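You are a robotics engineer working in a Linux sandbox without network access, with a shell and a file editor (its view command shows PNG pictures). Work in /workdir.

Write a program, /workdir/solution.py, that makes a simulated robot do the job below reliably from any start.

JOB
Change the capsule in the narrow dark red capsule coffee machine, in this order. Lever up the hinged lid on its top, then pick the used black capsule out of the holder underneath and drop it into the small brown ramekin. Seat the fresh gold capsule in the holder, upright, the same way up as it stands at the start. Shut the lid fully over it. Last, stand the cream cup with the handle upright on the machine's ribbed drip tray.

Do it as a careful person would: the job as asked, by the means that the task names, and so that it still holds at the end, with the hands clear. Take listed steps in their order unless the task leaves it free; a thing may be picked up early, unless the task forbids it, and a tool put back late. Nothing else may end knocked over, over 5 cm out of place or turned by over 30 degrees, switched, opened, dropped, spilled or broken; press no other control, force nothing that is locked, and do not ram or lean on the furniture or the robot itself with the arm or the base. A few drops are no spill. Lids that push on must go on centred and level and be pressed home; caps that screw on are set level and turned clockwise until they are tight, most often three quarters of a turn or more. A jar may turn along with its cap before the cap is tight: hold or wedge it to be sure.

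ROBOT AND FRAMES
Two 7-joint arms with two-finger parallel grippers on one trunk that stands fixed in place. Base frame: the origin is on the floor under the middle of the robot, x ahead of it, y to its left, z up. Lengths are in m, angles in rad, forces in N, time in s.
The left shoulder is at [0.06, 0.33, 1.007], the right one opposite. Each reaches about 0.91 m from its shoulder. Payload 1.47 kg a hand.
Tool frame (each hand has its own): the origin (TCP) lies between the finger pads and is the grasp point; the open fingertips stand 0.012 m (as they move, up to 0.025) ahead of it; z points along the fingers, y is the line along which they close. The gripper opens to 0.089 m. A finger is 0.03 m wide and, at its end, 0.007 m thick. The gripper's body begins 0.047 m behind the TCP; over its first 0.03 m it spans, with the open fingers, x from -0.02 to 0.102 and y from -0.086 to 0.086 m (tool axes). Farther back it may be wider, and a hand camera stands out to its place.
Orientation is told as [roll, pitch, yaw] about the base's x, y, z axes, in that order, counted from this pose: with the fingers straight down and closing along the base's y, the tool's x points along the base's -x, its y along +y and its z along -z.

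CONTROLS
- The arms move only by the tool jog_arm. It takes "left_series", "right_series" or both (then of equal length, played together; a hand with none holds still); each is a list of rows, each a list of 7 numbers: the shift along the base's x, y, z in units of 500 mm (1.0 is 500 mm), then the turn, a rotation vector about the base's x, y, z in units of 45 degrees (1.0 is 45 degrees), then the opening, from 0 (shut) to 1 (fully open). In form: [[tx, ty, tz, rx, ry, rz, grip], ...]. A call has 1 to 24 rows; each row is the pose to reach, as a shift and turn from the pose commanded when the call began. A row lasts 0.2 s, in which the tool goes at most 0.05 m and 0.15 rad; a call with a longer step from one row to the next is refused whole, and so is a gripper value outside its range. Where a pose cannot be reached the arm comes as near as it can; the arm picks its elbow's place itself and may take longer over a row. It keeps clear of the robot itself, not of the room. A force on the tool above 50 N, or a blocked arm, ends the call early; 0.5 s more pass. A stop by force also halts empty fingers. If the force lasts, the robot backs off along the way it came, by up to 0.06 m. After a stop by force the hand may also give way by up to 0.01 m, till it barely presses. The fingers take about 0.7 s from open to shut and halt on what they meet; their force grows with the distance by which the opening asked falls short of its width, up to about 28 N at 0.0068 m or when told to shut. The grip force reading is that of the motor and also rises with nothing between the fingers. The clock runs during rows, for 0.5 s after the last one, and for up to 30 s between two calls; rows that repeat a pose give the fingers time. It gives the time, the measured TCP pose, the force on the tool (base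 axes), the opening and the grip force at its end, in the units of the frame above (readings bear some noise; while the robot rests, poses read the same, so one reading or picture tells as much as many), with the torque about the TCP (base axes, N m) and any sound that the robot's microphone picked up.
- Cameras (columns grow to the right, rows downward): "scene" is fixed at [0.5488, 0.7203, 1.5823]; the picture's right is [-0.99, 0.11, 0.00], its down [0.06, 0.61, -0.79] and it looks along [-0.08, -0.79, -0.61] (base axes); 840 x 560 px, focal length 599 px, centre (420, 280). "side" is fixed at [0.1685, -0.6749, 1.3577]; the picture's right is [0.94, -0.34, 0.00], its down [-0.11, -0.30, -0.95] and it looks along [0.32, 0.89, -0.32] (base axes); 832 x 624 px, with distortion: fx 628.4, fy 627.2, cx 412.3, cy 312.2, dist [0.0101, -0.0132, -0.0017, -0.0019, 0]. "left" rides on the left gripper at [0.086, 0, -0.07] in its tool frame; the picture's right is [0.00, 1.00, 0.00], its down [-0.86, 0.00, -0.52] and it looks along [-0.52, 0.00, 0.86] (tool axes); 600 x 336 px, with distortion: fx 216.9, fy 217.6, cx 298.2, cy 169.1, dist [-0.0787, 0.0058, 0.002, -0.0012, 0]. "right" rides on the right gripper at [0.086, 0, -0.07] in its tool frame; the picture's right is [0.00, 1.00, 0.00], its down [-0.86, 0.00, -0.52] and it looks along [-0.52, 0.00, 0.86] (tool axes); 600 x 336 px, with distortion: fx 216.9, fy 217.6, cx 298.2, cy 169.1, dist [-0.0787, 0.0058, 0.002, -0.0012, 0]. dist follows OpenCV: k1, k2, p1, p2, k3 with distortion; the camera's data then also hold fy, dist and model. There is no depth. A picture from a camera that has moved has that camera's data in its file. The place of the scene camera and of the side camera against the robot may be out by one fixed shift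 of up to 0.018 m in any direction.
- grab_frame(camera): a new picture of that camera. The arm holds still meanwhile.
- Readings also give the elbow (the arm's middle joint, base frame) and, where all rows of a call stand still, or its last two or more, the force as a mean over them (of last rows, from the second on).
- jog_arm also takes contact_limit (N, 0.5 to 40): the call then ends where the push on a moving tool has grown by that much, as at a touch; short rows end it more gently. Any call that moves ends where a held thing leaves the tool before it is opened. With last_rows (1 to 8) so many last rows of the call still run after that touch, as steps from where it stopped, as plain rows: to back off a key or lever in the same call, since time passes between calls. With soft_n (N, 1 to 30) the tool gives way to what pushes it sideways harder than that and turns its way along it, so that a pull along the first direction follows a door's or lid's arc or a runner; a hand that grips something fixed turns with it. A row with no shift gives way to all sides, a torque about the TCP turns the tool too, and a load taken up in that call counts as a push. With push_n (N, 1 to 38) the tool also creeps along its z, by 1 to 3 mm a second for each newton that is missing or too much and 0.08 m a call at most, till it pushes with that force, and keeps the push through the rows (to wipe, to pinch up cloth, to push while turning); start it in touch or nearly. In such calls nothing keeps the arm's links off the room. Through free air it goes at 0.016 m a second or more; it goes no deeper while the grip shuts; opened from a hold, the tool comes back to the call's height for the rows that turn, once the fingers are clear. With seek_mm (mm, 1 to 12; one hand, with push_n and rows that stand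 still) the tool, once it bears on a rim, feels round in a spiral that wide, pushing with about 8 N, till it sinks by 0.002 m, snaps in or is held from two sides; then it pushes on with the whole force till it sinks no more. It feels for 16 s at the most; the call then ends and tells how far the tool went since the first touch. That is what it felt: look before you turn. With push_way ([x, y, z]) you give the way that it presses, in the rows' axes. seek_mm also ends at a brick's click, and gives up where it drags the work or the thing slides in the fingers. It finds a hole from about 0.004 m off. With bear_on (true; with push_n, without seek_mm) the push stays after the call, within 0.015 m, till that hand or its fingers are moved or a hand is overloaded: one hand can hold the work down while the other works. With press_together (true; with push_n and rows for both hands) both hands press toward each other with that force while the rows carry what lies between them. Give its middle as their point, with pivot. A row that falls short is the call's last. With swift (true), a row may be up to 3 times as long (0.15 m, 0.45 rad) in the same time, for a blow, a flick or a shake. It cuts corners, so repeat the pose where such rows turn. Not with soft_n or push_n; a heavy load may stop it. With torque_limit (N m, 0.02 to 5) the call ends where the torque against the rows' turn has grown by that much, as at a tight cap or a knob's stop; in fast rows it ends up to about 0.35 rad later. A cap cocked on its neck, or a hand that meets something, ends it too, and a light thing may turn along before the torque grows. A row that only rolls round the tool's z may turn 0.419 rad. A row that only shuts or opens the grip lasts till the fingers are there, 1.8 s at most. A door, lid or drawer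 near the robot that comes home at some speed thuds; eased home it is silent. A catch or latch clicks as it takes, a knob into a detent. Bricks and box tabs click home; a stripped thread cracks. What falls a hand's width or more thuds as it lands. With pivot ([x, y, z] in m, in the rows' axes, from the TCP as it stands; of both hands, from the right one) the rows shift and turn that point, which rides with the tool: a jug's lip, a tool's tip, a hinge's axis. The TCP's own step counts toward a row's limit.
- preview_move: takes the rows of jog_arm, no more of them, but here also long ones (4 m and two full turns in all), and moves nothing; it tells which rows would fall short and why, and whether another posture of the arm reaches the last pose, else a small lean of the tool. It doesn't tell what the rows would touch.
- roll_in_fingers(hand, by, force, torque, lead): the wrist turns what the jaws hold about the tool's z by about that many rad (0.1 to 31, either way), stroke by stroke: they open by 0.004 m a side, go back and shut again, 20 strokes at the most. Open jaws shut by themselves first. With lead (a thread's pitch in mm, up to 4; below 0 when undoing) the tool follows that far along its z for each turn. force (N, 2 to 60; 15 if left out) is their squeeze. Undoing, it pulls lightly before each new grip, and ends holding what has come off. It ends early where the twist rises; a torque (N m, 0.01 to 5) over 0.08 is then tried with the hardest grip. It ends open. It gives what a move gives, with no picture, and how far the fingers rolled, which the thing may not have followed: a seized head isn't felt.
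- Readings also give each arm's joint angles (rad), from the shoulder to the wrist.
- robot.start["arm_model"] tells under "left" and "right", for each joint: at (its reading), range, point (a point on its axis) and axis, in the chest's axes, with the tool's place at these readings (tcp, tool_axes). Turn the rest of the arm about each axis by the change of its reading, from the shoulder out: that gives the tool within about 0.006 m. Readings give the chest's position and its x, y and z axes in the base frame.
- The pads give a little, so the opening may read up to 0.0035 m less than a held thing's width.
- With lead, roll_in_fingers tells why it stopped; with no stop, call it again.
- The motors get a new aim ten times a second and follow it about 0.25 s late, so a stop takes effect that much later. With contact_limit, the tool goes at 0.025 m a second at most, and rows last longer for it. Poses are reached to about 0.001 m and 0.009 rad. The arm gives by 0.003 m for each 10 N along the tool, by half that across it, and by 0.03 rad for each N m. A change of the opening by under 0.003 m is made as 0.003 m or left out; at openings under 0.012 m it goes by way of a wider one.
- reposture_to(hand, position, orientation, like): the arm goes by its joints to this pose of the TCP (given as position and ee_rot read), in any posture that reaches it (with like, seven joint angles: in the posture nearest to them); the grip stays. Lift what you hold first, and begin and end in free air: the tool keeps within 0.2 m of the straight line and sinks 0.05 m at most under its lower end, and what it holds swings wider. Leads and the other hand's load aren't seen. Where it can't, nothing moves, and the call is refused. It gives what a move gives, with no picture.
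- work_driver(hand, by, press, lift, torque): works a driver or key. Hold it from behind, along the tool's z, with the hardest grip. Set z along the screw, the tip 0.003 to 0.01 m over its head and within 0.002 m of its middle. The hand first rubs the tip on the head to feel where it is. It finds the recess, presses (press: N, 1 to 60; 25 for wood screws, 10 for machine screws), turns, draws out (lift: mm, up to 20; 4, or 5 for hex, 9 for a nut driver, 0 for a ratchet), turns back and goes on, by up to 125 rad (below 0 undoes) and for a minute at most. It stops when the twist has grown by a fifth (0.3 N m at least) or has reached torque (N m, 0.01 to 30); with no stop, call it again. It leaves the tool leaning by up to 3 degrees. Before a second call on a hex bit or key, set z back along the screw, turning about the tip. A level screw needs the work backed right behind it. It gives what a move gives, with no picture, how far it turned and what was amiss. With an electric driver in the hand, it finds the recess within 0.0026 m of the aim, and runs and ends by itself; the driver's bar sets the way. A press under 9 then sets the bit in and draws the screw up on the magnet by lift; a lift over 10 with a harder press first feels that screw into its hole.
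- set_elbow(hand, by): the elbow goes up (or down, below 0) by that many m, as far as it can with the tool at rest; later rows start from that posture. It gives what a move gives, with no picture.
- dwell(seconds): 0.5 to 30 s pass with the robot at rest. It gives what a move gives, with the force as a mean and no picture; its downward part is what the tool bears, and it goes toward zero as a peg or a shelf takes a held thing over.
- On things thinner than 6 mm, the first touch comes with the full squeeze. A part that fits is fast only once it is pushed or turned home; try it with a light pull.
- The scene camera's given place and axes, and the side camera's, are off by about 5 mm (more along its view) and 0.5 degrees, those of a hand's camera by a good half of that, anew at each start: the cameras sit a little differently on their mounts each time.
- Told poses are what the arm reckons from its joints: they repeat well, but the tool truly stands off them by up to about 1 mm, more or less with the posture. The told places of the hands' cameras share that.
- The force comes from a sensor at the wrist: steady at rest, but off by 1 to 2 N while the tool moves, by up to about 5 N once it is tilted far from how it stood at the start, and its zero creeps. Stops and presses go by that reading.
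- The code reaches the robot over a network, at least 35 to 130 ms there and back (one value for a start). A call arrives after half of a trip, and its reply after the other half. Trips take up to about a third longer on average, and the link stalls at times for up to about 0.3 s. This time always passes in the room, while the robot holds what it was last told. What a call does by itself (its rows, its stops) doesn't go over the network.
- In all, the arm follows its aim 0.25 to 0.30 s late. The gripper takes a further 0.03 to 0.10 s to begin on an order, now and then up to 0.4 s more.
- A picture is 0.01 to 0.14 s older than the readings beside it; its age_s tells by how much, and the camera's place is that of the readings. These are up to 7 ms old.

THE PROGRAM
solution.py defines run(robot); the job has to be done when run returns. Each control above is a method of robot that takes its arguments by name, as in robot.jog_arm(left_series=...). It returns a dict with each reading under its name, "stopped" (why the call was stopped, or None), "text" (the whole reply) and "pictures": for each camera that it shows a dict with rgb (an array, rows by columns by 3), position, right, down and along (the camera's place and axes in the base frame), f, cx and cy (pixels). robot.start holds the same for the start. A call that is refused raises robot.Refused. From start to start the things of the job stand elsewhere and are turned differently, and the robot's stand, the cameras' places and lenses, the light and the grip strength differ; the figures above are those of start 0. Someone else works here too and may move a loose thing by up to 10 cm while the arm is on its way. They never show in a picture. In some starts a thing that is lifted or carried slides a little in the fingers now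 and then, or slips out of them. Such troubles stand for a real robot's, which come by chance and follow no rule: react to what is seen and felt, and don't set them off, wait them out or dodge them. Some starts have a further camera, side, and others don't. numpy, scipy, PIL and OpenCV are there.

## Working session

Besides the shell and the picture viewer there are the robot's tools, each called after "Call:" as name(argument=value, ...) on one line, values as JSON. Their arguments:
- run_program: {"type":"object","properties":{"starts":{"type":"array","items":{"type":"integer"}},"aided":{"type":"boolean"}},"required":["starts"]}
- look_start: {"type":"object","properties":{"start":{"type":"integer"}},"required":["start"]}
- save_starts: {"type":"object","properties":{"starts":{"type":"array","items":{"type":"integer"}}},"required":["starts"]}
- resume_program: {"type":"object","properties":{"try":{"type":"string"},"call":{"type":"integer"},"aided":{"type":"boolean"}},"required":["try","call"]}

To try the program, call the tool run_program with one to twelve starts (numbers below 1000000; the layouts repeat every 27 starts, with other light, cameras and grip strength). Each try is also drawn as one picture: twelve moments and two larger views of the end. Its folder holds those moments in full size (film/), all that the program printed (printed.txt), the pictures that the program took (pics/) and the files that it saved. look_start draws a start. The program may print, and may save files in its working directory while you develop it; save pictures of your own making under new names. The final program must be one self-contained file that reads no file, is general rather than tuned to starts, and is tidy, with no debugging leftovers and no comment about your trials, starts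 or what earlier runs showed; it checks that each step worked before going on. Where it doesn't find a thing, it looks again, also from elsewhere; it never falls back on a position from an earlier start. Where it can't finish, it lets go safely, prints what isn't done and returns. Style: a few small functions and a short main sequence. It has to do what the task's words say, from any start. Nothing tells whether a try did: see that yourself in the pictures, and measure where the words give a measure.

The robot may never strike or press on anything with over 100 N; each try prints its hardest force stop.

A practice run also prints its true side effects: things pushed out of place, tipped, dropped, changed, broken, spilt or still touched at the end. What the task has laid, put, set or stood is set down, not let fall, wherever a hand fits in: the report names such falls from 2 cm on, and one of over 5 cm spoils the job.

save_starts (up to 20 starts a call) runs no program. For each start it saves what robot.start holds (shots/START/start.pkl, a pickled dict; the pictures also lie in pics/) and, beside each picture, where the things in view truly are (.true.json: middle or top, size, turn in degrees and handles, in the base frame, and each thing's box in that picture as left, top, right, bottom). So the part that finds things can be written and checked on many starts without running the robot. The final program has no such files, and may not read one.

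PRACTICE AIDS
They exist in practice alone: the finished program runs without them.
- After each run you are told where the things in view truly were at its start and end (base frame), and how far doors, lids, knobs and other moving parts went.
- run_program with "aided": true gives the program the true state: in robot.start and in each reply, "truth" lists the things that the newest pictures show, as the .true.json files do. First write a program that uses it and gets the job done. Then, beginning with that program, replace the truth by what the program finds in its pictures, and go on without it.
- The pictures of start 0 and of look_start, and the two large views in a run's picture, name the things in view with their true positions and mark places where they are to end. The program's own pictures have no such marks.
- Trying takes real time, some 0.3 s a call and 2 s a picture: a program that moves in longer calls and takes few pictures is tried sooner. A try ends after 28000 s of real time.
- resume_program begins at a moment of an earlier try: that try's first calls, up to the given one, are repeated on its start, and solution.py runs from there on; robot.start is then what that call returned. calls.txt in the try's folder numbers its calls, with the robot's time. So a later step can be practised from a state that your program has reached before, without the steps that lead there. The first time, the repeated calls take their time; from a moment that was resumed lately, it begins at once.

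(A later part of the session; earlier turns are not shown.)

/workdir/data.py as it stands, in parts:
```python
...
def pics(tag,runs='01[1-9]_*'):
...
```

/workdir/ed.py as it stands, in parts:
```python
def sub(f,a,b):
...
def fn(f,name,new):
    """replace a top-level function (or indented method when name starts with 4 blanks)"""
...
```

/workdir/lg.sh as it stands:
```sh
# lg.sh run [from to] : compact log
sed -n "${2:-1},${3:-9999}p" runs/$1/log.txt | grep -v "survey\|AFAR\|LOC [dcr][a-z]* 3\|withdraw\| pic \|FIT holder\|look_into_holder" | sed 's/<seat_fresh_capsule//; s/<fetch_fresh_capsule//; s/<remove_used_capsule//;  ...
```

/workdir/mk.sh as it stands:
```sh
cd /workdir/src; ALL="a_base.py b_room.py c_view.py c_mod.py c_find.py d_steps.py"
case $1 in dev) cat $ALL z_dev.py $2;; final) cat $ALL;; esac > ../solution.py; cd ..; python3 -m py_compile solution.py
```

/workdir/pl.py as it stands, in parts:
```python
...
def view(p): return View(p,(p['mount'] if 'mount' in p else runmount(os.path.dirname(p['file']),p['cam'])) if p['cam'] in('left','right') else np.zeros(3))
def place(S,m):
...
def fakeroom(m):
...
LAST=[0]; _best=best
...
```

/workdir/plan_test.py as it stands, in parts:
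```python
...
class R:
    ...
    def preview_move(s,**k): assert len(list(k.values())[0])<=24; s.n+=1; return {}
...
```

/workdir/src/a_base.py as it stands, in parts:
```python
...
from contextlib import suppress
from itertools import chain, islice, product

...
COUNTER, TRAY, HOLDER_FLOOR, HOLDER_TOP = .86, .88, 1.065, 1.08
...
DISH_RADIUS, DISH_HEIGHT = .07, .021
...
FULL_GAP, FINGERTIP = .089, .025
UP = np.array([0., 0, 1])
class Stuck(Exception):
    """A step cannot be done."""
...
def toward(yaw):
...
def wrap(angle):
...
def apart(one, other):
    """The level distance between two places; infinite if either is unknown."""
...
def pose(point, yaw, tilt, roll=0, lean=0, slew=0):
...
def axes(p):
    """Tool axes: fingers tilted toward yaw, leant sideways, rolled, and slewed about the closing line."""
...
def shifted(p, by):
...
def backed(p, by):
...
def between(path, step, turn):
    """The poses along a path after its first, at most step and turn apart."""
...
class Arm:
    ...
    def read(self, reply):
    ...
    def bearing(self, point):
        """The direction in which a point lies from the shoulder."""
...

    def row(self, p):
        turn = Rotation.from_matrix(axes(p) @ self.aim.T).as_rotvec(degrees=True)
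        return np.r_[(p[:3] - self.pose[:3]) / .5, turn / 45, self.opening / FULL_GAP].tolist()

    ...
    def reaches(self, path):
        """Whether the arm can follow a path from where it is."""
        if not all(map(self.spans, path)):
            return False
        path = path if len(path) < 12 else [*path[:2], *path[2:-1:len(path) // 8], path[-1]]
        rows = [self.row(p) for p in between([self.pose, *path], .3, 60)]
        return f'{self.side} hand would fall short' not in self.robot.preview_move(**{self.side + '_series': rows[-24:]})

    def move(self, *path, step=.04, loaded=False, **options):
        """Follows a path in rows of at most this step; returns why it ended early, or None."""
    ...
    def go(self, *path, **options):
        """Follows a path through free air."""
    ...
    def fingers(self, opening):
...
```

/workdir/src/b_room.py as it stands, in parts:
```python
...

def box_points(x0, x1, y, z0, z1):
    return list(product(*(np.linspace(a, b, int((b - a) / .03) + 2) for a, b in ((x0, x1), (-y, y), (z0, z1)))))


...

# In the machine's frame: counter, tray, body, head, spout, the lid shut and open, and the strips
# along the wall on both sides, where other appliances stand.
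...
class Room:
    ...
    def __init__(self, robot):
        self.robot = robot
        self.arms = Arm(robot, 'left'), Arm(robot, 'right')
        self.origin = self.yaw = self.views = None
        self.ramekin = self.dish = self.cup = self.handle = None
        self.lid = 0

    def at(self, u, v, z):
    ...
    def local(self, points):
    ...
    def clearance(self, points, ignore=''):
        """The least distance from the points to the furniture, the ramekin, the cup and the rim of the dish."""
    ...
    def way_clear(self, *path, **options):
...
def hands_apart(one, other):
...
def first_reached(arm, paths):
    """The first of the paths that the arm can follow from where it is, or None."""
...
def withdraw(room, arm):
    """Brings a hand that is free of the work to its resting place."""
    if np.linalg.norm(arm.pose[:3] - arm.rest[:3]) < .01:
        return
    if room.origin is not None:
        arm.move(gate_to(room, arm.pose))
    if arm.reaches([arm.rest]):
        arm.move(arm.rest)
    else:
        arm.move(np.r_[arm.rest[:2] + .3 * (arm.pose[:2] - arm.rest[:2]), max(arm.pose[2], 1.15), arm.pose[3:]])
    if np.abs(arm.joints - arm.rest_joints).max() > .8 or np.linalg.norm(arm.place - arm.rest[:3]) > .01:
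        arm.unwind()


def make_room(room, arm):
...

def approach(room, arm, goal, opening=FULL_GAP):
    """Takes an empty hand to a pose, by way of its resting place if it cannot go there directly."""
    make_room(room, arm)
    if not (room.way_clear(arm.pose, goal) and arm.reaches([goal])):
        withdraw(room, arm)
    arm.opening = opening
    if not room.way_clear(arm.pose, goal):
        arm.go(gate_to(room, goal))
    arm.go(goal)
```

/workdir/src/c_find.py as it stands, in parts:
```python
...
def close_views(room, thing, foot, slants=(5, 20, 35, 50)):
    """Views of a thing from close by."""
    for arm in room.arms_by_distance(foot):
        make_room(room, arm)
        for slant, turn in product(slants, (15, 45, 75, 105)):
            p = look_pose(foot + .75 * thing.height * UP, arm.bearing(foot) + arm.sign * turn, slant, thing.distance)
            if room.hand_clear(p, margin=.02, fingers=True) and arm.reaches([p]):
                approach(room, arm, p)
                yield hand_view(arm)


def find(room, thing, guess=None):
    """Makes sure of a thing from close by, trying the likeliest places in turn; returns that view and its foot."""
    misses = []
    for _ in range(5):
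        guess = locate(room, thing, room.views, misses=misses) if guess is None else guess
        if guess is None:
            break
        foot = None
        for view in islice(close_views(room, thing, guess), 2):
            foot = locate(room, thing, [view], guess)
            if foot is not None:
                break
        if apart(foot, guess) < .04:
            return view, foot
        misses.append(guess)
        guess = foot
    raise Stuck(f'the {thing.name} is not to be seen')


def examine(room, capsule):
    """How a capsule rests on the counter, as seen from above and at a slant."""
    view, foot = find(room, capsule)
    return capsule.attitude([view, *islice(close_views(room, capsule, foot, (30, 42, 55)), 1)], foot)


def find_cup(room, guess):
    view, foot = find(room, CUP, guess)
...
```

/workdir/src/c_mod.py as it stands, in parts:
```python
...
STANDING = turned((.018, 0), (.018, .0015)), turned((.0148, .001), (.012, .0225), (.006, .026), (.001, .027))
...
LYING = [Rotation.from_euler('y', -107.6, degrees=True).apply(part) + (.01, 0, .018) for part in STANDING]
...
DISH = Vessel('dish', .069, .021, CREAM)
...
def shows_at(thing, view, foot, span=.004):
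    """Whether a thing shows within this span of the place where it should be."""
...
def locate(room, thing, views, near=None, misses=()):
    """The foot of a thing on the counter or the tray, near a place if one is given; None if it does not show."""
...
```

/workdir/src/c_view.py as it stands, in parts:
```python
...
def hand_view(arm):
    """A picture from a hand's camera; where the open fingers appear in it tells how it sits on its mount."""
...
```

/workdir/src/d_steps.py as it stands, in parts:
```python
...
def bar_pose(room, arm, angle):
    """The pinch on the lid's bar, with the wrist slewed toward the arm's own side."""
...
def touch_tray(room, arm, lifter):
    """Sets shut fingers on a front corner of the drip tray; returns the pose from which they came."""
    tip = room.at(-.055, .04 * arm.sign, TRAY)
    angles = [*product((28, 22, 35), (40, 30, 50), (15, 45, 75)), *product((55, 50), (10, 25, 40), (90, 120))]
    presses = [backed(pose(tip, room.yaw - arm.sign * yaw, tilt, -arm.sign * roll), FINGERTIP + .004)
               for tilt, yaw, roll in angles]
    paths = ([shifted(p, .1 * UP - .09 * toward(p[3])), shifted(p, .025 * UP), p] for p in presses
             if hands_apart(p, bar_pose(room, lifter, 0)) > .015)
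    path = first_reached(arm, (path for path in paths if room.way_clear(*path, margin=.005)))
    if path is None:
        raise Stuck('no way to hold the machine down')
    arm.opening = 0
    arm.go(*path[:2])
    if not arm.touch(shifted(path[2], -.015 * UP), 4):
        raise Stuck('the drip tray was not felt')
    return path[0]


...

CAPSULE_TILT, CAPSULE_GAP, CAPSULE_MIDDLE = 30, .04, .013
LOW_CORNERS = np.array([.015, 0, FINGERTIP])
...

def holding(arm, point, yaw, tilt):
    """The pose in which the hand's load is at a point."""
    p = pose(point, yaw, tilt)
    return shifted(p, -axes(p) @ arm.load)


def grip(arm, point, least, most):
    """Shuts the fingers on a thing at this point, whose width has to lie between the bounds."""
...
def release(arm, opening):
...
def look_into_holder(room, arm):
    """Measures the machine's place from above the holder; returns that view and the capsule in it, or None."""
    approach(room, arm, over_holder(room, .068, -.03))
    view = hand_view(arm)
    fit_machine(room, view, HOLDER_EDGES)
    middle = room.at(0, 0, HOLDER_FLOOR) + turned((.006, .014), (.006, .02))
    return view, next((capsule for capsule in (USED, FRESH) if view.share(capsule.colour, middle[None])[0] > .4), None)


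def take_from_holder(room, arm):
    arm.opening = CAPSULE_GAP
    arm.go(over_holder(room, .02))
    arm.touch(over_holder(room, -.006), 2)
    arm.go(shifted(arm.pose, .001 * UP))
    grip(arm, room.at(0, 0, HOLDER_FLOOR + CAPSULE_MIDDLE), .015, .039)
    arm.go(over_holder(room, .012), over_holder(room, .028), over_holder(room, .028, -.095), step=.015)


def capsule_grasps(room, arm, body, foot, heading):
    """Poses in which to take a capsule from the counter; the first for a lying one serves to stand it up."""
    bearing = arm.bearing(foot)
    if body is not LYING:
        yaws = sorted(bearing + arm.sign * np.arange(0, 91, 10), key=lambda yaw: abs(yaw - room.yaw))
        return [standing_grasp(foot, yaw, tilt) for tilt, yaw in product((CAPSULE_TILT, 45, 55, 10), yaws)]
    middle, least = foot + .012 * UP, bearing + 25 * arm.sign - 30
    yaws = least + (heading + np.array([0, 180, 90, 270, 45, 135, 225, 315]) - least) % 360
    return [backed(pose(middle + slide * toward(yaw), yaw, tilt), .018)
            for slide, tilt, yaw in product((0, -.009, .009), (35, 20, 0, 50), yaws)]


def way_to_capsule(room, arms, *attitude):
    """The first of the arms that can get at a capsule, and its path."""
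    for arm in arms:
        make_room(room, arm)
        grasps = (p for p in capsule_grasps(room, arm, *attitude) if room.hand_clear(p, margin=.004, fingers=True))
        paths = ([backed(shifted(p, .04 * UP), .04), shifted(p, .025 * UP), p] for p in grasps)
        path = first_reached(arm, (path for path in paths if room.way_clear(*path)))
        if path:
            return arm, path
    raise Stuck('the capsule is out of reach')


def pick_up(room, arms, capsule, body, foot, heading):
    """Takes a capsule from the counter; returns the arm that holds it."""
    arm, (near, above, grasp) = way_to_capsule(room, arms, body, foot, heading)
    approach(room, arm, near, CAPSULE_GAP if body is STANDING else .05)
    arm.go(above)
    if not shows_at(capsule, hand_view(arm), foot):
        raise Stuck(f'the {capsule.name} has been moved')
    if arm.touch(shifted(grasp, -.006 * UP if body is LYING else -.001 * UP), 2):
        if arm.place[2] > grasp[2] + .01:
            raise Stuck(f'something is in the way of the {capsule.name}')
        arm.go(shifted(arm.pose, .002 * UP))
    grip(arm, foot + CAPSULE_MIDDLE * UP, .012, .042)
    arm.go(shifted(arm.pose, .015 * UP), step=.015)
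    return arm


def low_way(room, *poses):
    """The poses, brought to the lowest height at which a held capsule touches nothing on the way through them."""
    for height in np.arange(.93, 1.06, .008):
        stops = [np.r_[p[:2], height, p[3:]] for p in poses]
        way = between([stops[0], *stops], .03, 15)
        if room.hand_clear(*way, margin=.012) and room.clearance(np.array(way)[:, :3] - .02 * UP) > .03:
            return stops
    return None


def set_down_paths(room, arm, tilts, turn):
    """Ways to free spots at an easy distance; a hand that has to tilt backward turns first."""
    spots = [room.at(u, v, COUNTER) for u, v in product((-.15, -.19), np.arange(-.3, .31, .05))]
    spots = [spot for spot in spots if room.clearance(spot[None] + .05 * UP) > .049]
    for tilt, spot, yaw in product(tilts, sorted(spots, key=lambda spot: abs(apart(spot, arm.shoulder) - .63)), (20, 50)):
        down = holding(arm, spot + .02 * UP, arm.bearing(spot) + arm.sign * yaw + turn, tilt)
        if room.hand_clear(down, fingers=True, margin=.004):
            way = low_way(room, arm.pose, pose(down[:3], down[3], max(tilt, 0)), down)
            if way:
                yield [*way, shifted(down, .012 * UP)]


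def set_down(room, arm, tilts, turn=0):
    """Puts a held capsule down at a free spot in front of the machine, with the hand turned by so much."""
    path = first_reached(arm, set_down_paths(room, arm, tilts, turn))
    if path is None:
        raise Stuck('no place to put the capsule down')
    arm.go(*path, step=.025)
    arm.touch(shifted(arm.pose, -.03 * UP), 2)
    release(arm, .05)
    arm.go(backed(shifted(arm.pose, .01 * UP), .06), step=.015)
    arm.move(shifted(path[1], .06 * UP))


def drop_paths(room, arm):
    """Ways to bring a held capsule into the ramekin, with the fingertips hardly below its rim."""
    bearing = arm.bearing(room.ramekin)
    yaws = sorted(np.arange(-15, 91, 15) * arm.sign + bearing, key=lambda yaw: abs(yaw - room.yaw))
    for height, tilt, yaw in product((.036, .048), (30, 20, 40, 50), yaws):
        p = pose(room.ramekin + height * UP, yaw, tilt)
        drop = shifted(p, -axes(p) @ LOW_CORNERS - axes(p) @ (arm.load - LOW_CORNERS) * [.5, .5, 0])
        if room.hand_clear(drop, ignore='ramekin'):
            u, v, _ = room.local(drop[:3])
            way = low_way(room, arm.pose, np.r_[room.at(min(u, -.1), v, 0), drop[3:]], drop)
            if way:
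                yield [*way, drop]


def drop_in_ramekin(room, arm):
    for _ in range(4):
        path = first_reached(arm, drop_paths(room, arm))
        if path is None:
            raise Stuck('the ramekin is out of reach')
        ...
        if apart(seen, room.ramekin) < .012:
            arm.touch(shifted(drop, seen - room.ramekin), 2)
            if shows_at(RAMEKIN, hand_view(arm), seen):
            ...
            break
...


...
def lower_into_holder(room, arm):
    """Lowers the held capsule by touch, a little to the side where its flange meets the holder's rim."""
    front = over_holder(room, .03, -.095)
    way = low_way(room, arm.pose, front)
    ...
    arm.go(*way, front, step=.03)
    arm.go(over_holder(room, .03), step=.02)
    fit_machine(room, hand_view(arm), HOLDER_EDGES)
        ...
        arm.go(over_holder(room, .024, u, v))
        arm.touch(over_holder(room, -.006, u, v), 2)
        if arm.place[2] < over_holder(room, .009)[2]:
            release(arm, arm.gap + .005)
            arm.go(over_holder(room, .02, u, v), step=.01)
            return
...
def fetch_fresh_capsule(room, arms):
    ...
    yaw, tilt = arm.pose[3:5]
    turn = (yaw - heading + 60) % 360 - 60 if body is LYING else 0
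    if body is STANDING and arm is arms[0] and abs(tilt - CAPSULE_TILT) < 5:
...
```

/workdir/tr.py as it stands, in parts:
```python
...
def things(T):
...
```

```bash
cd /workdir && for r in "98 104" "215 226" "254 266" "295 305" "329 342" "404 417" "441 452"; do W=210 sh lg.sh 018_start3 $r | sed 's/ q \[[^]]*\]//; s/.centre.: //; s/, .foot_top.*//'; done; grep -n "holder\[" runs/018_start3/log.txt | sed 's/ F .*holder/ holder/' | cut -c1-150; awk '$1>=341 && $1<=352' runs/018_start6/log.txt | sed 's/  */ /g; s/ q \[[^]]*\]//' | cut -c1-200
```

```text
 ATT used capsule I err [-0.3 -0.5] 0.0 {[0.516, -0.044, 0.873], 'yaw': 126.0, 'tilt': 180
95 130.3 jog r pick_up [ 0.4944 -0.0452 0.9791] F [-0.2 0.1 -0.7] g 0.0496 
96 131.3 jog r pick_up [ 0.5147 -0.045 0.9298] F [-0.6 0.5 -0.4] g 0.0496 
 SHOWS used capsule True 0.93
98 132.4 jog r touch<pick_up [ 0.5144 -0.0442 0.9294] F [-0.1 -0.2 -0.3] g 0.0496 STOP 2 : touch 
 STUCK something is in the way of the used capsule
 ATT fresh capsule L err [-2. 2.9] 90.0 {[0.557, 0.035, 0.872], 'yaw': -167.0, 'tilt': 108
206 257.6 jog l pick_up [0.5547 0.0181 0.9691] F [ 0.1 -1.2 -0.1] g 0.0496 
207 258.8 jog l pick_up [0.5547 0.0322 0.9165] F [-0.3 -1.2 -0.9] g 0.0496 
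 SHOWS fresh capsule True 0.99
209 261.4 jog l touch<pick_up [0.5551 0.0316 0.8866] F [-0.3 -1. 0.5] g 0.0496 STOP 8 : touch 
210 262.2 jog l pick_up [0.5549 0.0317 0.8887] F [-0.2 -1. -0.3] g 0.0496 
211 263.3 jog l fingers<grip [0.5548 0.0314 0.8891] F [ 0.5 -1.8 1.1] g 0.0369 gold[0.556,0.034,0.873]/109/-165.0
212 264.5 jog l pick_up [0.5545 0.0315 0.9037] F [-0.2 -1.2 -0.5] g 0.0369 gold[0.555,0.035,0.887]/109/-165.0
 STUCK no place to put the capsule down
213 266.4 jog l let_go [0.5551 0.0318 0.8891] F [-0.4 -0.8 0. ] g 0.0369 STOP 5 : touch gold[0.556,0.035,0.873]/109/-165.0
214 267.7 jog l fingers<let_go [0.5549 0.0317 0.8891] F [-0.5 -1. -0.3] g 0.0568 gold[0.556,0.035,0.872]/108/-165.0
 ATT fresh capsule L err [-2.5 2.3] 90.0 {[0.556, 0.035, 0.872], 'yaw': -165.0, 'tilt': 108
243 306.0 jog l pick_up [0.5545 0.0182 0.9699] F [-0.3 -1.1 -0.6] g 0.05 
244 307.8 jog l pick_up [0.5532 0.0312 0.9159] F [-0.7 -1.3 -0.1] g 0.05 
 SHOWS fresh capsule True 1.0
246 310.3 jog l touch<pick_up [0.5531 0.0308 0.8868] F [ 0.1 -1.6 0.4] g 0.05 STOP 8 : touch 
247 311.1 jog l pick_up [0.553 0.0308 0.8885] F [-0.3 -1.2 -0.5] g 0.05 
248 312.1 jog l fingers<grip [0.553 0.0307 0.8887] F [-0.4 -1.1 -0.4] g 0.0364 gold[0.555,0.034,0.873]/109/-162.0
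249 313.1 jog l pick_up [0.5538 0.0311 0.9038] F [-0.4 -1.5 -0.6] g 0.0369 gold[0.555,0.035,0.887]/111/-161.0
251 317.8 jog l set_down [ 0.4831 -0.0059 0.9298] F [ 0.1 -1.7 -0.9] g 0.0364 gold[0.494,-0.008,0.917]/59/-124.0
252 319.6 jog l set_down [ 0.4835 -0.0064 0.9009] F [ 0.2 -1. -0.9] g 0.0364 gold[0.499,-0.01,0.894]/32/-136.0
253 321.3 jog l touch<set_down [ 0.484 -0.0057 0.8871] F [ 0. -1.2 -1.2] g 0.0364 STOP 5 : touch gold[0.498,-0.009,0.882]/25/-138.0
254 322.6 jog l fingers<release [ 0.4841 -0.0058 0.8871] F [-0.1 -1.5 -1.2] g 0.0496 gold[0.488,-0.009,0.873]/0/-130.0
 ATT fresh capsule S err [-0.6 -0.1] 0.0 {[0.488, -0.009, 0.873], 'yaw': -130.0, 'tilt': 0
288 368.3 jog l pick_up [ 0.4666 -0.0091 0.9794] F [-0.2 -1.2 -0.7] g 0.0396 
289 370.1 jog l pick_up [ 0.4864 -0.0093 0.9296] F [-0.5 -1. -0.7] g 0.0396 
 SHOWS fresh capsule True 0.92
291 372.4 jog l touch<pick_up [ 0.4859 -0.0091 0.9033] F [-0.3 -0.9 -0.3] g 0.0396 
292 373.4 jog l fingers<grip [ 0.4862 -0.009 0.9045] F [-0.6 -0.8 1.9] g 0.0232 gold[0.489,-0.008,0.874]/0/-130.0
293 374.4 jog l pick_up [ 0.4855 -0.0092 0.9184] F [-0.2 -1. -0.6] g 0.0 STOP 2 : the held thing left the tool gold[0.501,-0.011,0.873]/0/-119.0
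 STUCK the left arm was stopped on its way (stopped in row 2 : the held thing left the tool; the commanded pose is now the measured one)
 ATT fresh capsule S err [-0.6 -0.1] 0.0 {[0.501, -0.011, 0.873], 'yaw': -119.0, 'tilt': 0
321 412.8 jog l pick_up [ 0.4795 -0.0107 0.9793] F [-0.5 -0.9 -0.9] g 0.0404 
322 414.6 jog l pick_up [ 0.4987 -0.0108 0.9291] F [-0.1 -1. -0.4] g 0.0404 
 SHOWS fresh capsule True 0.91
324 416.7 jog l touch<pick_up [ 0.4988 -0.0103 0.9031] F [ 0.1 -0.9 -0.5] g 0.0404 
325 417.7 jog l fingers<grip [ 0.4989 -0.0122 0.9053] F [ 0.2 -1.8 2.2] g 0.022 gold[0.503,-0.012,0.874]/0/-118.0
326 418.9 jog l pick_up [ 0.4994 -0.0105 0.9131] F [-0.6 -1.2 -0.6] g 0.0 STOP 2 : the force on the tool passed its limit at 50 N (the readings are from after the stop) gold[0
 STUCK the left arm was stopped on its way (stopped in row 2 : the force on the tool passed its limit at 50 N (the readings are from after the stop); the commanded pose is now the measured one)
327 420.4 jog l let_go [ 0.4692 -0.0121 0.965 ] F [-0.2 -0.9 -0.7] g 0.0 
 ATT fresh capsule L err [-3.2 0.3] 170.0 {[0.519, 0.088, 0.872], 'yaw': -140.0, 'tilt': 109
392 499.7 jog l pick_up [0.496 0.0913 0.9679] F [-0.1 -0.8 -0.7] g 0.05 
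393 500.9 jog l pick_up [0.5104 0.0899 0.9161] F [-0.4 -0.9 -0.4] g 0.05 
 SHOWS fresh capsule True 1.0
395 503.4 jog l touch<pick_up [0.5103 0.0889 0.8866] F [-0.3 -1.1 -0.1] g 0.05 STOP 8 : touch 
396 504.2 jog l pick_up [0.5101 0.0889 0.8886] F [ 0. -1.1 -0.6] g 0.05 
397 505.4 jog l fingers<grip [0.5101 0.0889 0.8887] F [-0.2 -1.2 -0.6] g 0.0364 gold[0.519,0.089,0.872]/109/-141.0
398 506.4 jog l pick_up [0.5097 0.0888 0.9033] F [-0.5 -1.3 -1.1] g 0.0364 gold[0.518,0.089,0.887]/109/-141.0
400 511.1 jog l set_down [0.5027 0.0097 0.938 ] F [-0.4 -0.8 -0.6] g 0.0364 gold[0.497,0.016,0.921]/111/-10.0
401 513.3 jog l set_down [ 0.5007 -0.0117 0.9052] F [-0.3 -0.6 0.3] g 0.0364 gold[0.493,-0.01,0.888]/111/27.0
402 515.2 jog l touch<set_down [ 0.5004 -0.0118 0.8882] F [-0.6 -0.7 0.1] g 0.0 STOP 7 : touch gold[0.611,-0.065,0.875]/125/-11.0
 STUCK the load has slipped from the fingers
403 516.8 jog l let_go [ 0.5203 -0.0185 0.9448] F [-0.2 -0.8 -0.6] g 0.0 gold[0.59,-0.048,0.872]/108/105.0
 ATT fresh capsule L err [-4.2 -1.3] 190.0 {[0.59, -0.048, 0.872], 'yaw': 105.0, 'tilt': 108
431 558.6 jog l pick_up [ 0.5696 -0.0378 0.9682] F [ 0. -0.9 -0.2] g 0.0496 
432 559.6 jog l pick_up [ 0.5807 -0.0452 0.9155] F [-0.3 -0.8 -0.2] g 0.0496 
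 SHOWS fresh capsule True 0.92
434 562.1 jog l touch<pick_up [ 0.5804 -0.0456 0.8876] F [-0.1 -0.3 0. ] g 0.0496 STOP 8 : touch amekin[0.529,-0.107,0.881]/0/157.0
435 562.9 jog l pick_up [ 0.5808 -0.0448 0.89 ] F [ 0. -1. -0.4] g 0.0496 
436 563.9 jog l fingers<grip [ 0.5808 -0.0453 0.8898] F [-0.1 -0.6 -0.4] g 0.0376 gold[0.59,-0.048,0.872]/109/106.0
437 564.9 jog l pick_up [ 0.5808 -0.0448 0.905 ] F [-0.1 -0.8 -0.5] g 0.0376 gold[0.59,-0.048,0.888]/108/106.0
439 569.8 jog l set_down [ 0.5444 -0.0192 0.9302] F [-0.6 -1. -0.2] g 0.0372 gold[0.541,-0.011,0.914]/105/-116.0
1:2 1.5 jog l withdraw<survey [0.3297 0.2803 1.2494] holder[0.685,0.04,1.065]//-90.0 st cup[0.496,-0.268,0.898]/0/6.0
34:35 49.0 jog l pull_bar<release_catch [0.6036 0.0463 1.0981] holder[0.686,0.041,1.065]//-90.0
439:424 549.7 jog r examine<fetch_fresh_capsule [ 0.5792 -0.0529  0.9723] holder[0.684,0.05,1.065]//-92.0
478:464 605.7 jog r find<examine [ 0.5672 -0.0415  0.9595] holder[0.685,0.051,1.065]//-92.0
569:551 731.5 jog l swing_lid<shut_lid [0.6056 0.0603 1.1138] holder[0.685,0.052,1.065]//-93.0
341 383.4 jog l pick_up<fetch_fresh_capsule [0.5345 0.187 0.9164] F [0.2 0.6 0.7] o 1 g 0.0498 
342 pic 64 left pick_up<fetch_fresh_capsule 
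343 385.5 jog l touch<pick_up [0.5347 0.1862 0.8956] F [0.1 0.6 1.1] o 1 g 0.0498 STOP 7 (left hand): touch e dish[0.55,0.29,0.871]/0/-180.0
344 386.3 jog l pick_up<fetch_fresh_capsule [0.5345 0.1861 0.8977] F [0.6 0.8 0.4] o 1 g 0.0498 
345 387.5 jog l fingers<grip [0.5369 0.1853 0.9052] F [-1.4 1.5 11.7] o 1 g 0.0152 gold[0.551,0.181,0.873]/111/91.0
346 388.6 jog l pick_up<fetch_fresh_capsule [0.5343 0.1868 0.9136] F [-0.4 1.4 2.9] o 0 g 0.0 STOP 2 (left hand): the held thing left the tool gold[0.554,0.181,0.873]/109/66.0
347 390.3 jog l let_go [0.5138 0.1891 0.9702] F [0.3 0.5 0.5] o 1 g 0.0 gold[0.553,0.181,0.872]/109/54.0
348 391.5 jog l withdraw<let_go [0.5133 0.1887 1.0601] F [0.5 0.7 0.3] o 1 g 0.0 
350 393.5 jog l withdraw<let_go [0.3298 0.2796 1.2499] F [0.1 0.2 0.1] o 0 g 0.0 
351 394.5 jog l survey<look_round [0.3301 0.2299 1.2505] F [-0.3 0.6 0.4] o 1 g 0.0889 
352 395.6 jog r survey<look_round [ 0.3294 -0.3291 1.2504] F [ 0.4 -0.2 0.8] o 1 g 0.0889 
```

```bash
cd /workdir && python3 - <<'E'
import glob,re
for f in sorted(glob.glob('runs/01[1-9]_*/log.txt')):
    out=[];cur=None
    for l in open(f):
        m=re.match(r'(\d+) ([\d.]+) jog (\w) (\S+) .* g ([\d.]+)',l)
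        if not m: continue
        t,g=float(m[2]),float(m[5])
        if re.search('fingers<grip|grip|pinch',m[4]) and 'bar' not in m[4] and 'lid' not in m[4] and .003<g<.04 and cur is None: cur=[t,g]; continue
        if cur:
            if 'injected' in l: out.append(f'{cur[1]*1000:.0f}/{t-cur[0]:.0f}i'); cur=None
            elif 'left the tool' in l or g<.002: out.append(f'{cur[1]*1000:.1f}/{t-cur[0]:.1f}SLIP'); cur=None
            elif g>cur[1]+.003: out.append(f'{cur[1]*1000:.1f}/{t-cur[0]:.0f}'); cur=None
    print(f[5:-8],' '.join(out), '' if out else sum('left the tool' in l for l in open(f)))
E
```

```text
011_start0  0
011_start16  0
012_start12  0
012_start16  0
012_start23  0
012_start5  1
012_start7  2
012_start8  1
013_start13  0
013_start15  0
013_start16  0
013_start19  0
013_start22  0
013_start25  0
013_start3  0
013_start4  0
013_start7  0
014_start1  0
014_start10  0
014_start11  0
014_start14  0
014_start16  0
014_start17  0
014_start18  0
014_start2  0
014_start20  0
014_start21  0
014_start6  0
014_start9  0
015_start0 24.9/10 27.5/11 24.0/10 24.4/11 24.0/10 24.4/10 24.0/10 25.3/10 24.0/10 24.0/11 24.9/9 24.0/11 23.5/9 
015_start16 24.3/11 27.2/13 24.0/9 25.0/12 24.0/1.2SLIP 22.7/10 24.3/12 24.0/10 24.0/11 24.3/10 23.7/12 24.0/10 25.0/10 23.7/10 
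015_start7 24.3/12 26.5/12 24.0/9 24.3/11 23.5/9 23.5/10 23.5/9 24.0/10 23.5/10 24.0/10 23.2/9 
016_start0 24.4/10 27.3/11 11.2/7 
016_start12 24.4/10 28.0/11 10.8/6 
016_start16 24.0/1.2SLIP 24.3/2.6SLIP 34.9/9 26.9/14 7.7/9 10.9/6 
016_start23 24.3/7.7SLIP 35.2/7 27.2/11 10.8/7 
016_start5 24.5/10 27.5/2.8SLIP 
016_start8 24.4/9 26.7/11 11.3/8 
017_start5 34.4/14 23.6/2.4SLIP 35.6/10 34.0/12 23.2/10 
018_start1 25/6i 36.9/11 27/5i 36.9/16 24.0/10 10.8/6 
018_start2 24/8i 37.0/8 27/6i 27.1/7 
018_start3 24/6i 35.6/8 27/5i 36.9/4 36.4/10 23.2/1.0SLIP 22.0/1.2SLIP 23.6/3.5SLIP 36.4/9.8SLIP 37.6/11 36.9/16 24.4/10 10.8/8 
018_start4 24/3i 24.0/2.1SLIP 
018_start6 24/4i 36.9/11 27/5i 27.4/5 27.0/5 30.8/6 15.2/1.1SLIP 29.6/5 36.9/4 36.5/11 36.9/13 
018_start9 24/7i 36.7/8 27.2/12 11/2i 10.4/10 
```

```bash
cd /workdir && python3 - <<'E'
from ed import *
A,B,D='a_base.py','b_room.py','d_steps.py'
sub(A,'from itertools import','from functools import cache\nfrom itertools import')
sub(A,'''        rows = [self.row(p) for p in between([self.pose, *path], .3, 60)]
        return f'{self.side} hand would fall short' not in self.robot.preview_move(**{self.side + '_series': rows[-24:]})
''','''        rows = np.array([self.row(p) for p in between([self.pose, *path], .3, 45)])
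        for before, turn in zip(rows[:, 3:6], rows[1:, 3:6]):
            long_way = turn * (1 - 8 / max(np.linalg.norm(turn), 1e-6))
            turn[:] = min(turn, long_way, key=lambda way: np.linalg.norm(way - before))
        preview = self.robot.preview_move(**{self.side + '_series': rows[-24:].tolist()})
        return f'{self.side} hand would fall short' not in preview
''')
fn(A,'    touch','''
    def touch(self, target, force=2.5):
        """Creeps toward a pose, and tries once more if stopped far from it; tells whether the hand met something."""
        stopped = self.move(target, step=.003, contact_limit=force)
        if stopped and np.linalg.norm(self.place - target[:3]) > .017:
            stopped = self.move(target, step=.003, contact_limit=force)
        if self.load is not None and self.gap < .003:
            raise Stuck('the load has slipped from the fingers')
        return stopped is not None
''')
s=open('src/'+B).read()
a=s.index('def box_points'); b=s.index("# In the machine's frame: counter")
s=s[:a]+'''def box_points(x0, x1, y, z0, z1, spacing=.03):
    return list(product(*(np.linspace(a, b, int((b - a) / spacing) + 2) for a, b in ((x0, x1), (-y, y), (z0, z1)))))


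@cache
def hand_points(opening):
    """In tool axes: knuckles, body, motor box, camera, wrist and, if an opening is given, the fingers."""
    boxes = [(-.018, .018, .048 + .43 * opening, -.07, -.03), (-.033, .033, .045, -.17, -.08),
             (-.057, -.035, .02, -.13, -.09), (.076, .106, .022, -.1, -.073), (-.04, .04, .04, -.29, -.17)]
    if opening:
        boxes.append((-.015, .015, opening / 2 + .008, -.02, FINGERTIP - 1.6 * opening ** 2, .012))
    return np.array([point for box in boxes for point in box_points(*box)])


def hand_at(p, opening=0):
    return p[:3] + hand_points(opening) @ axes(p).T


'''+s[b:]
open('src/'+B,'w').write(s)
fn(B,'    hand_clear','''
    def hand_clearance(self, poses, opening=0, ignore=''):
        return self.clearance(np.concatenate([hand_at(p, opening) for p in poses]), ignore)

    def hand_clear(self, *poses, margin=.008, **options):
        return all(self.hand_clearance([p], **options) > margin for p in poses)
''')
fn(B,'hands_apart','')
sub(B,'        self.lid = 0\n','        self.lid, self.failed_grasps = 0, []\n')
fn(B,'gate_to','''
def gate_to(room, p, opening):
    """A pose well above or in front of this one, with the clearest way to it."""
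    u, v, z = room.local(p[:3])
    gates = [np.r_[room.at(min(u, front), v, max(z, height)), p[3:]]
             for front, height in ((-.15, 1.06), (-.15, 1.), (u, 1.06), (-.2, 1.06), (-.15, z))]
    return max(gates, key=lambda gate: min(room.hand_clearance(between([p, gate], .025, 15), opening), .01))
''')
sub(B,'gate_to(room, arm.pose))','gate_to(room, arm.pose, arm.opening))')
fn(B,'approach','''
def approach(room, arm, goal, opening=FULL_GAP):
    """Takes an empty hand to a pose, by way of its resting place if it cannot go there directly."""
    make_room(room, arm)
    if not (room.way_clear(arm.pose, goal, opening=max(opening, arm.opening)) and arm.reaches([goal])):
        withdraw(room, arm)
    arm.opening = opening
    if not room.way_clear(arm.pose, goal, opening=opening):
        arm.go(gate_to(room, goal, opening))
    arm.go(goal)
''')
sub(D,"if hands_apart(p, bar_pose(room, lifter, 0)) > .015)","if cdist(hand_at(p), hand_at(bar_pose(room, lifter, 0))).min() > .015)")
sub('c_find.py','margin=.02, fingers=True','margin=.015, opening=FULL_GAP')
sub('c_find.py','''def find(room, thing, guess=None):
    """Makes sure of a thing from close by, trying the likeliest places in turn; returns that view and its foot."""
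    misses = []
''','''def find(room, thing, guess=None):
    """Makes sure of a thing from close by, trying the likeliest places in turn; returns that view and its foot."""
    misses = [room.ramekin] if isinstance(thing, Capsule) else []
''')
sub('c_find.py','foot = locate(room, thing, [view], guess)','foot = locate(room, thing, [view], guess, misses)')
sub('c_find.py','''    view, foot = find(room, capsule)
''','''    view, foot = find(room, capsule)
    if apart(foot, room.dish) < 2 * DISH_RADIUS:
        dish = locate(room, DISH, [view], room.dish)
        room.dish = room.dish if dish is None else dish
''')
s=open('src/'+D).read()
a=s.index('CAPSULE_TILT, CAPSULE_GAP'); b=s.index('def holding(')
s=s[:a]+'''CAPSULE_TILT, CAPSULE_MIDDLE, PINCH_HEIGHT = 30, .013, .008
SNUG_GAP, CAPSULE_GAP, WIDE_GAP = .028, .04, .05
LOW_CORNERS = np.array([.015, 0, FINGERTIP - .001])


def pinch_pose(foot, yaw, tilt, behind=.003):
    """The pose that has the lower corners of the fingertips a little above and behind a capsule's foot."""
    p = pose(foot + PINCH_HEIGHT * UP - behind * toward(yaw), yaw, tilt)
    return shifted(p, -axes(p) @ LOW_CORNERS)


def over_holder(room, height, u=0, v=0):
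    return pinch_pose(room.at(u, v, HOLDER_FLOOR + height), room.yaw, CAPSULE_TILT)


'''+s[b:]
open('src/'+D,'w').write(s)
sub(D,'over_holder(room, .068, -.03)','over_holder(room, .074, -.03)')
fn(D,'take_from_holder','''
def take_from_holder(room, arm):
    """The open fingers feel for the holder's rim, then narrow so that they fit in beside the capsule."""
    arm.opening = CAPSULE_GAP
    arm.go(over_holder(room, .022, .001))
    arm.touch(over_holder(room, 0, .001))
    arm.go(shifted(arm.pose, .003 * UP))
    arm.fingers(SNUG_GAP)
    if arm.touch(over_holder(room, .001, .001)):
        arm.go(shifted(arm.pose, .001 * UP))
    grip(arm, room.at(0, 0, HOLDER_FLOOR + CAPSULE_MIDDLE), .015, .039)
    arm.go(over_holder(room, .016), over_holder(room, .032), over_holder(room, .032, -.095), step=.015)
''')
fn(D,'capsule_grasps','''
def capsule_grasps(room, arm, body, foot, heading):
    """Poses in which to take a capsule from the counter; the first for a lying one serves to stand it up."""
    if body is not LYING:
        yaws = sorted(arm.bearing(foot) + arm.sign * np.arange(0, 91, 10), key=lambda yaw: abs(yaw - room.yaw))
        return [pinch_pose(foot, yaw, tilt) for tilt, yaw in product((CAPSULE_TILT, 45, 55, 10), yaws)]
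    ways = chain(product((0,), (35, 20)), product((180, 90, 270, 45, 135, 225, 315, 0), (20, 0, 35, 50)))
    return [pinch_pose(foot, arm.wound(heading + turn, foot), tilt, .015 - tilt / 5000 - .007 * toward(turn)[0])
            for turn, tilt in ways]
''')
sub(A,'''    def row(self, p):''','''    def wound(self, yaw, point):
        """A yaw, told within the full turn that the wrist can make at a point."""
        least = self.bearing(point) + 25 * self.sign - 40
        return least + (yaw - least) % 360

    def row(self, p):''')
fn(D,'way_to_capsule','''
def way_to_capsule(room, arms, opening, *attitude):
    """The first of the arms that can get at a capsule, and its path; grasps like those that failed come last."""
    def failures(p):
        return sum(apart(p, other) < .02 and abs(p[3:] - other[3:]).sum() < 30 for other in room.failed_grasps)

    for arm in arms:
        make_room(room, arm)
        paths = ([backed(shifted(p, .04 * UP), .04), shifted(p, .025 * UP), p]
                 for p in sorted(capsule_grasps(room, arm, *attitude), key=failures))
        path = first_reached(arm, (path for path in paths if room.way_clear(*path, opening=opening, margin=.005)))
        if path:
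            return arm, path
    raise Stuck('the capsule is out of reach')
''')
fn(D,'pick_up','''
def pick_up(room, arms, capsule, body, foot, heading):
    """Feels for the ground beside a capsule and takes it; returns the arm that holds it."""
    opening = CAPSULE_GAP if body is STANDING else WIDE_GAP
    arm, (near, above, grasp) = way_to_capsule(room, arms, opening, body, foot, heading)
    approach(room, arm, near, opening)
    arm.go(above)
    if not shows_at(capsule, hand_view(arm), foot):
        raise Stuck(f'the {capsule.name} has been moved')
    room.failed_grasps.append(grasp)
    arm.touch(shifted(grasp, -.015 * UP))
    ground = arm.place[2] - grasp[2] + PINCH_HEIGHT
    if ground > .01:
        raise Stuck(f'something is in the way of the {capsule.name}')
    arm.go(shifted(arm.pose, (.003 if body is LYING else PINCH_HEIGHT) * UP))
    grip(arm, foot + (ground + CAPSULE_MIDDLE) * UP, .019, .042)
    arm.go(shifted(arm.pose, .015 * UP), step=.015)
    room.failed_grasps.clear()
    return arm
''')
sub(D,"room.hand_clear(*way, margin=.012) and","room.hand_clear(*way, opening=CAPSULE_GAP) and")
fn(D,'set_down_paths','''
def set_down_paths(room, arm, tilts, turn):
    """Ways to free spots at an easy distance; a hand that has to tilt backward turns first."""
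    spots = [room.at(u, v, COUNTER) for u, v in product((-.15, -.19), np.arange(-.3, .31, .05))]
    spots = sorted((spot for spot in spots if room.clearance(spot[None] + .07 * UP) > .069),
                   key=lambda spot: abs(apart(spot, arm.shoulder) - .63))
    for tilt, spot, angle in product(tilts, spots, (20, 50, 80)):
        yaw = arm.wound(arm.bearing(spot) + arm.sign * angle + turn, spot)
        down = holding(arm, spot + .032 * UP, yaw, tilt)
        way = room.hand_clear(down, opening=WIDE_GAP) and low_way(room, arm.pose, pose(down[:3], yaw, max(tilt, 0)), down)
        if way:
            yield [*way, down]
''')
sub(D,'''    arm.touch(shifted(arm.pose, -.03 * UP), 2)
    release(arm, .05)
''','''    arm.touch(shifted(arm.pose, -.025 * UP))
    release(arm, WIDE_GAP)
''')
sub(D,"arm.touch(shifted(drop, seen - room.ramekin), 2)","arm.touch(shifted(drop, seen - room.ramekin))")
sub(D,"product((.036, .048), (30, 20, 40, 50), yaws)","product((.037, .048), (30, 20, 40, 50), yaws)")
sub(D,'''front = over_holder(room, .03, -.095)''','''front = over_holder(room, .032, -.095)''')
sub(D,'''    arm.go(over_holder(room, .03), step=.02)''','''    arm.go(over_holder(room, .032), step=.02)''')
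sub(D,'''        arm.touch(over_holder(room, -.006, u, v), 2)
        if arm.place[2] < over_holder(room, .009)[2]:
''','''        arm.touch(over_holder(room, -.005, u, v))
        if arm.place[2] < over_holder(room, .011)[2]:
''')
sub(D,"arm.go(over_holder(room, .02, u, v), step=.01)","arm.go(over_holder(room, .024, u, v), step=.01)")
sub(D,"turn = (yaw - heading + 60) % 360 - 60 if","turn = wrap(yaw - heading) if")
E
sh mk.sh dev x_fault.py; grep -n "fingers=\|standing_grasp\|HAND\b" solution.py; cat > t_p.py <<'E'
import os; os.environ['SRC']='a_base.py b_room.py c_view.py c_mod.py c_find.py d_steps.py'
from pl import *
r=fakeroom([.685,.09,0]); r.dish=None
for n,p,o in(('front',pose(r.at(-.15,0,1.17),0,35),FULL_GAP),('holder',over_holder(r,.074,-.03),FULL_GAP),('seated',over_holder(r,.024),.033)): print(n,p,r.hand_clearance([p],o), gate_to(r,p,o))
print(r.hand_clearance(between([over_holder(r,.024),over_holder(r,.074,-.03)],.03,15),FULL_GAP), r.hand_clearance(between([pose([.33,.28,1.25],15,0),over_holder(r,.074,-.03)],.03,15),FULL_GAP))
print(low_way(r,over_holder(r,.032,-.095),pose([.5,0,.9],0,30)))
for p in pics('find_*','01[678]*'):
    o=things(p['T']); v=view(p)
    if 'dish' in o and apart(v.place,o['dish'])<.12:
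        r=fakeroom(o['machine']); d=locate(r,DISH,[v],o['dish']+.01); print(None if d is None else ((d-o['dish'])[:2]*1000).round(),round(LAST[0],2),end='; ')
E
python3 t_p.py
```

```text
front [ 0.54  0.09  1.17  0.   35.    0.    0.    0.  ] 0.08509672100207982 [ 0.54  0.09  1.17  0.   35.    0.    0.    0.  ]
holder [ 0.65  0.09  1.18  0.   30.    0.    0.    0.  ] 0.02785603788646683 [ 0.54  0.09  1.18  0.   30.    0.    0.    0.  ]
seated [ 0.68  0.09  1.13  0.   30.    0.    0.    0.  ] 0.0 [ 0.54  0.09  1.13  0.   30.    0.    0.    0.  ]
0.012856037886466817 0.02785603788646694
[array([ 0.59,  0.09,  0.93,  0.  , 30.  ,  0.  ,  0.  ,  0.  ]), array([ 0.5 ,  0.  ,  0.93,  0.  , 30.  ,  0.  ,  0.  ,  0.  ])]
[0. 1.] 0.44; [3. 1.] 0.45; [-1.  1.] 0.45; [0. 0.] 0.42; [-1.  0.] 0.46; [0. 0.] 0.47; [0. 0.] 0.44; [0. 1.] 0.36; [-1.  0.] 0.49; [-1. -1.] 0.48; [-1. -1.] 0.47; [ 0. -2.] 0.45; [-1. -1.] 0.47; [-1. -1.] 0.46; [1. 0.] 0.46; [ 0. -1.] 0.47; [1. 0.] 0.47; [ 1. -1.] 0.46; [ 0. -1.] 0.46; [-0.  1.] 0.46; [-0.  1.] 0.44; [ 0. -1.] 0.4; [ 0. -1.] 0.41; [ 1. -1.] 0.44; [ 1. -1.] 0.46; [-1.  0.] 0.47; 
```

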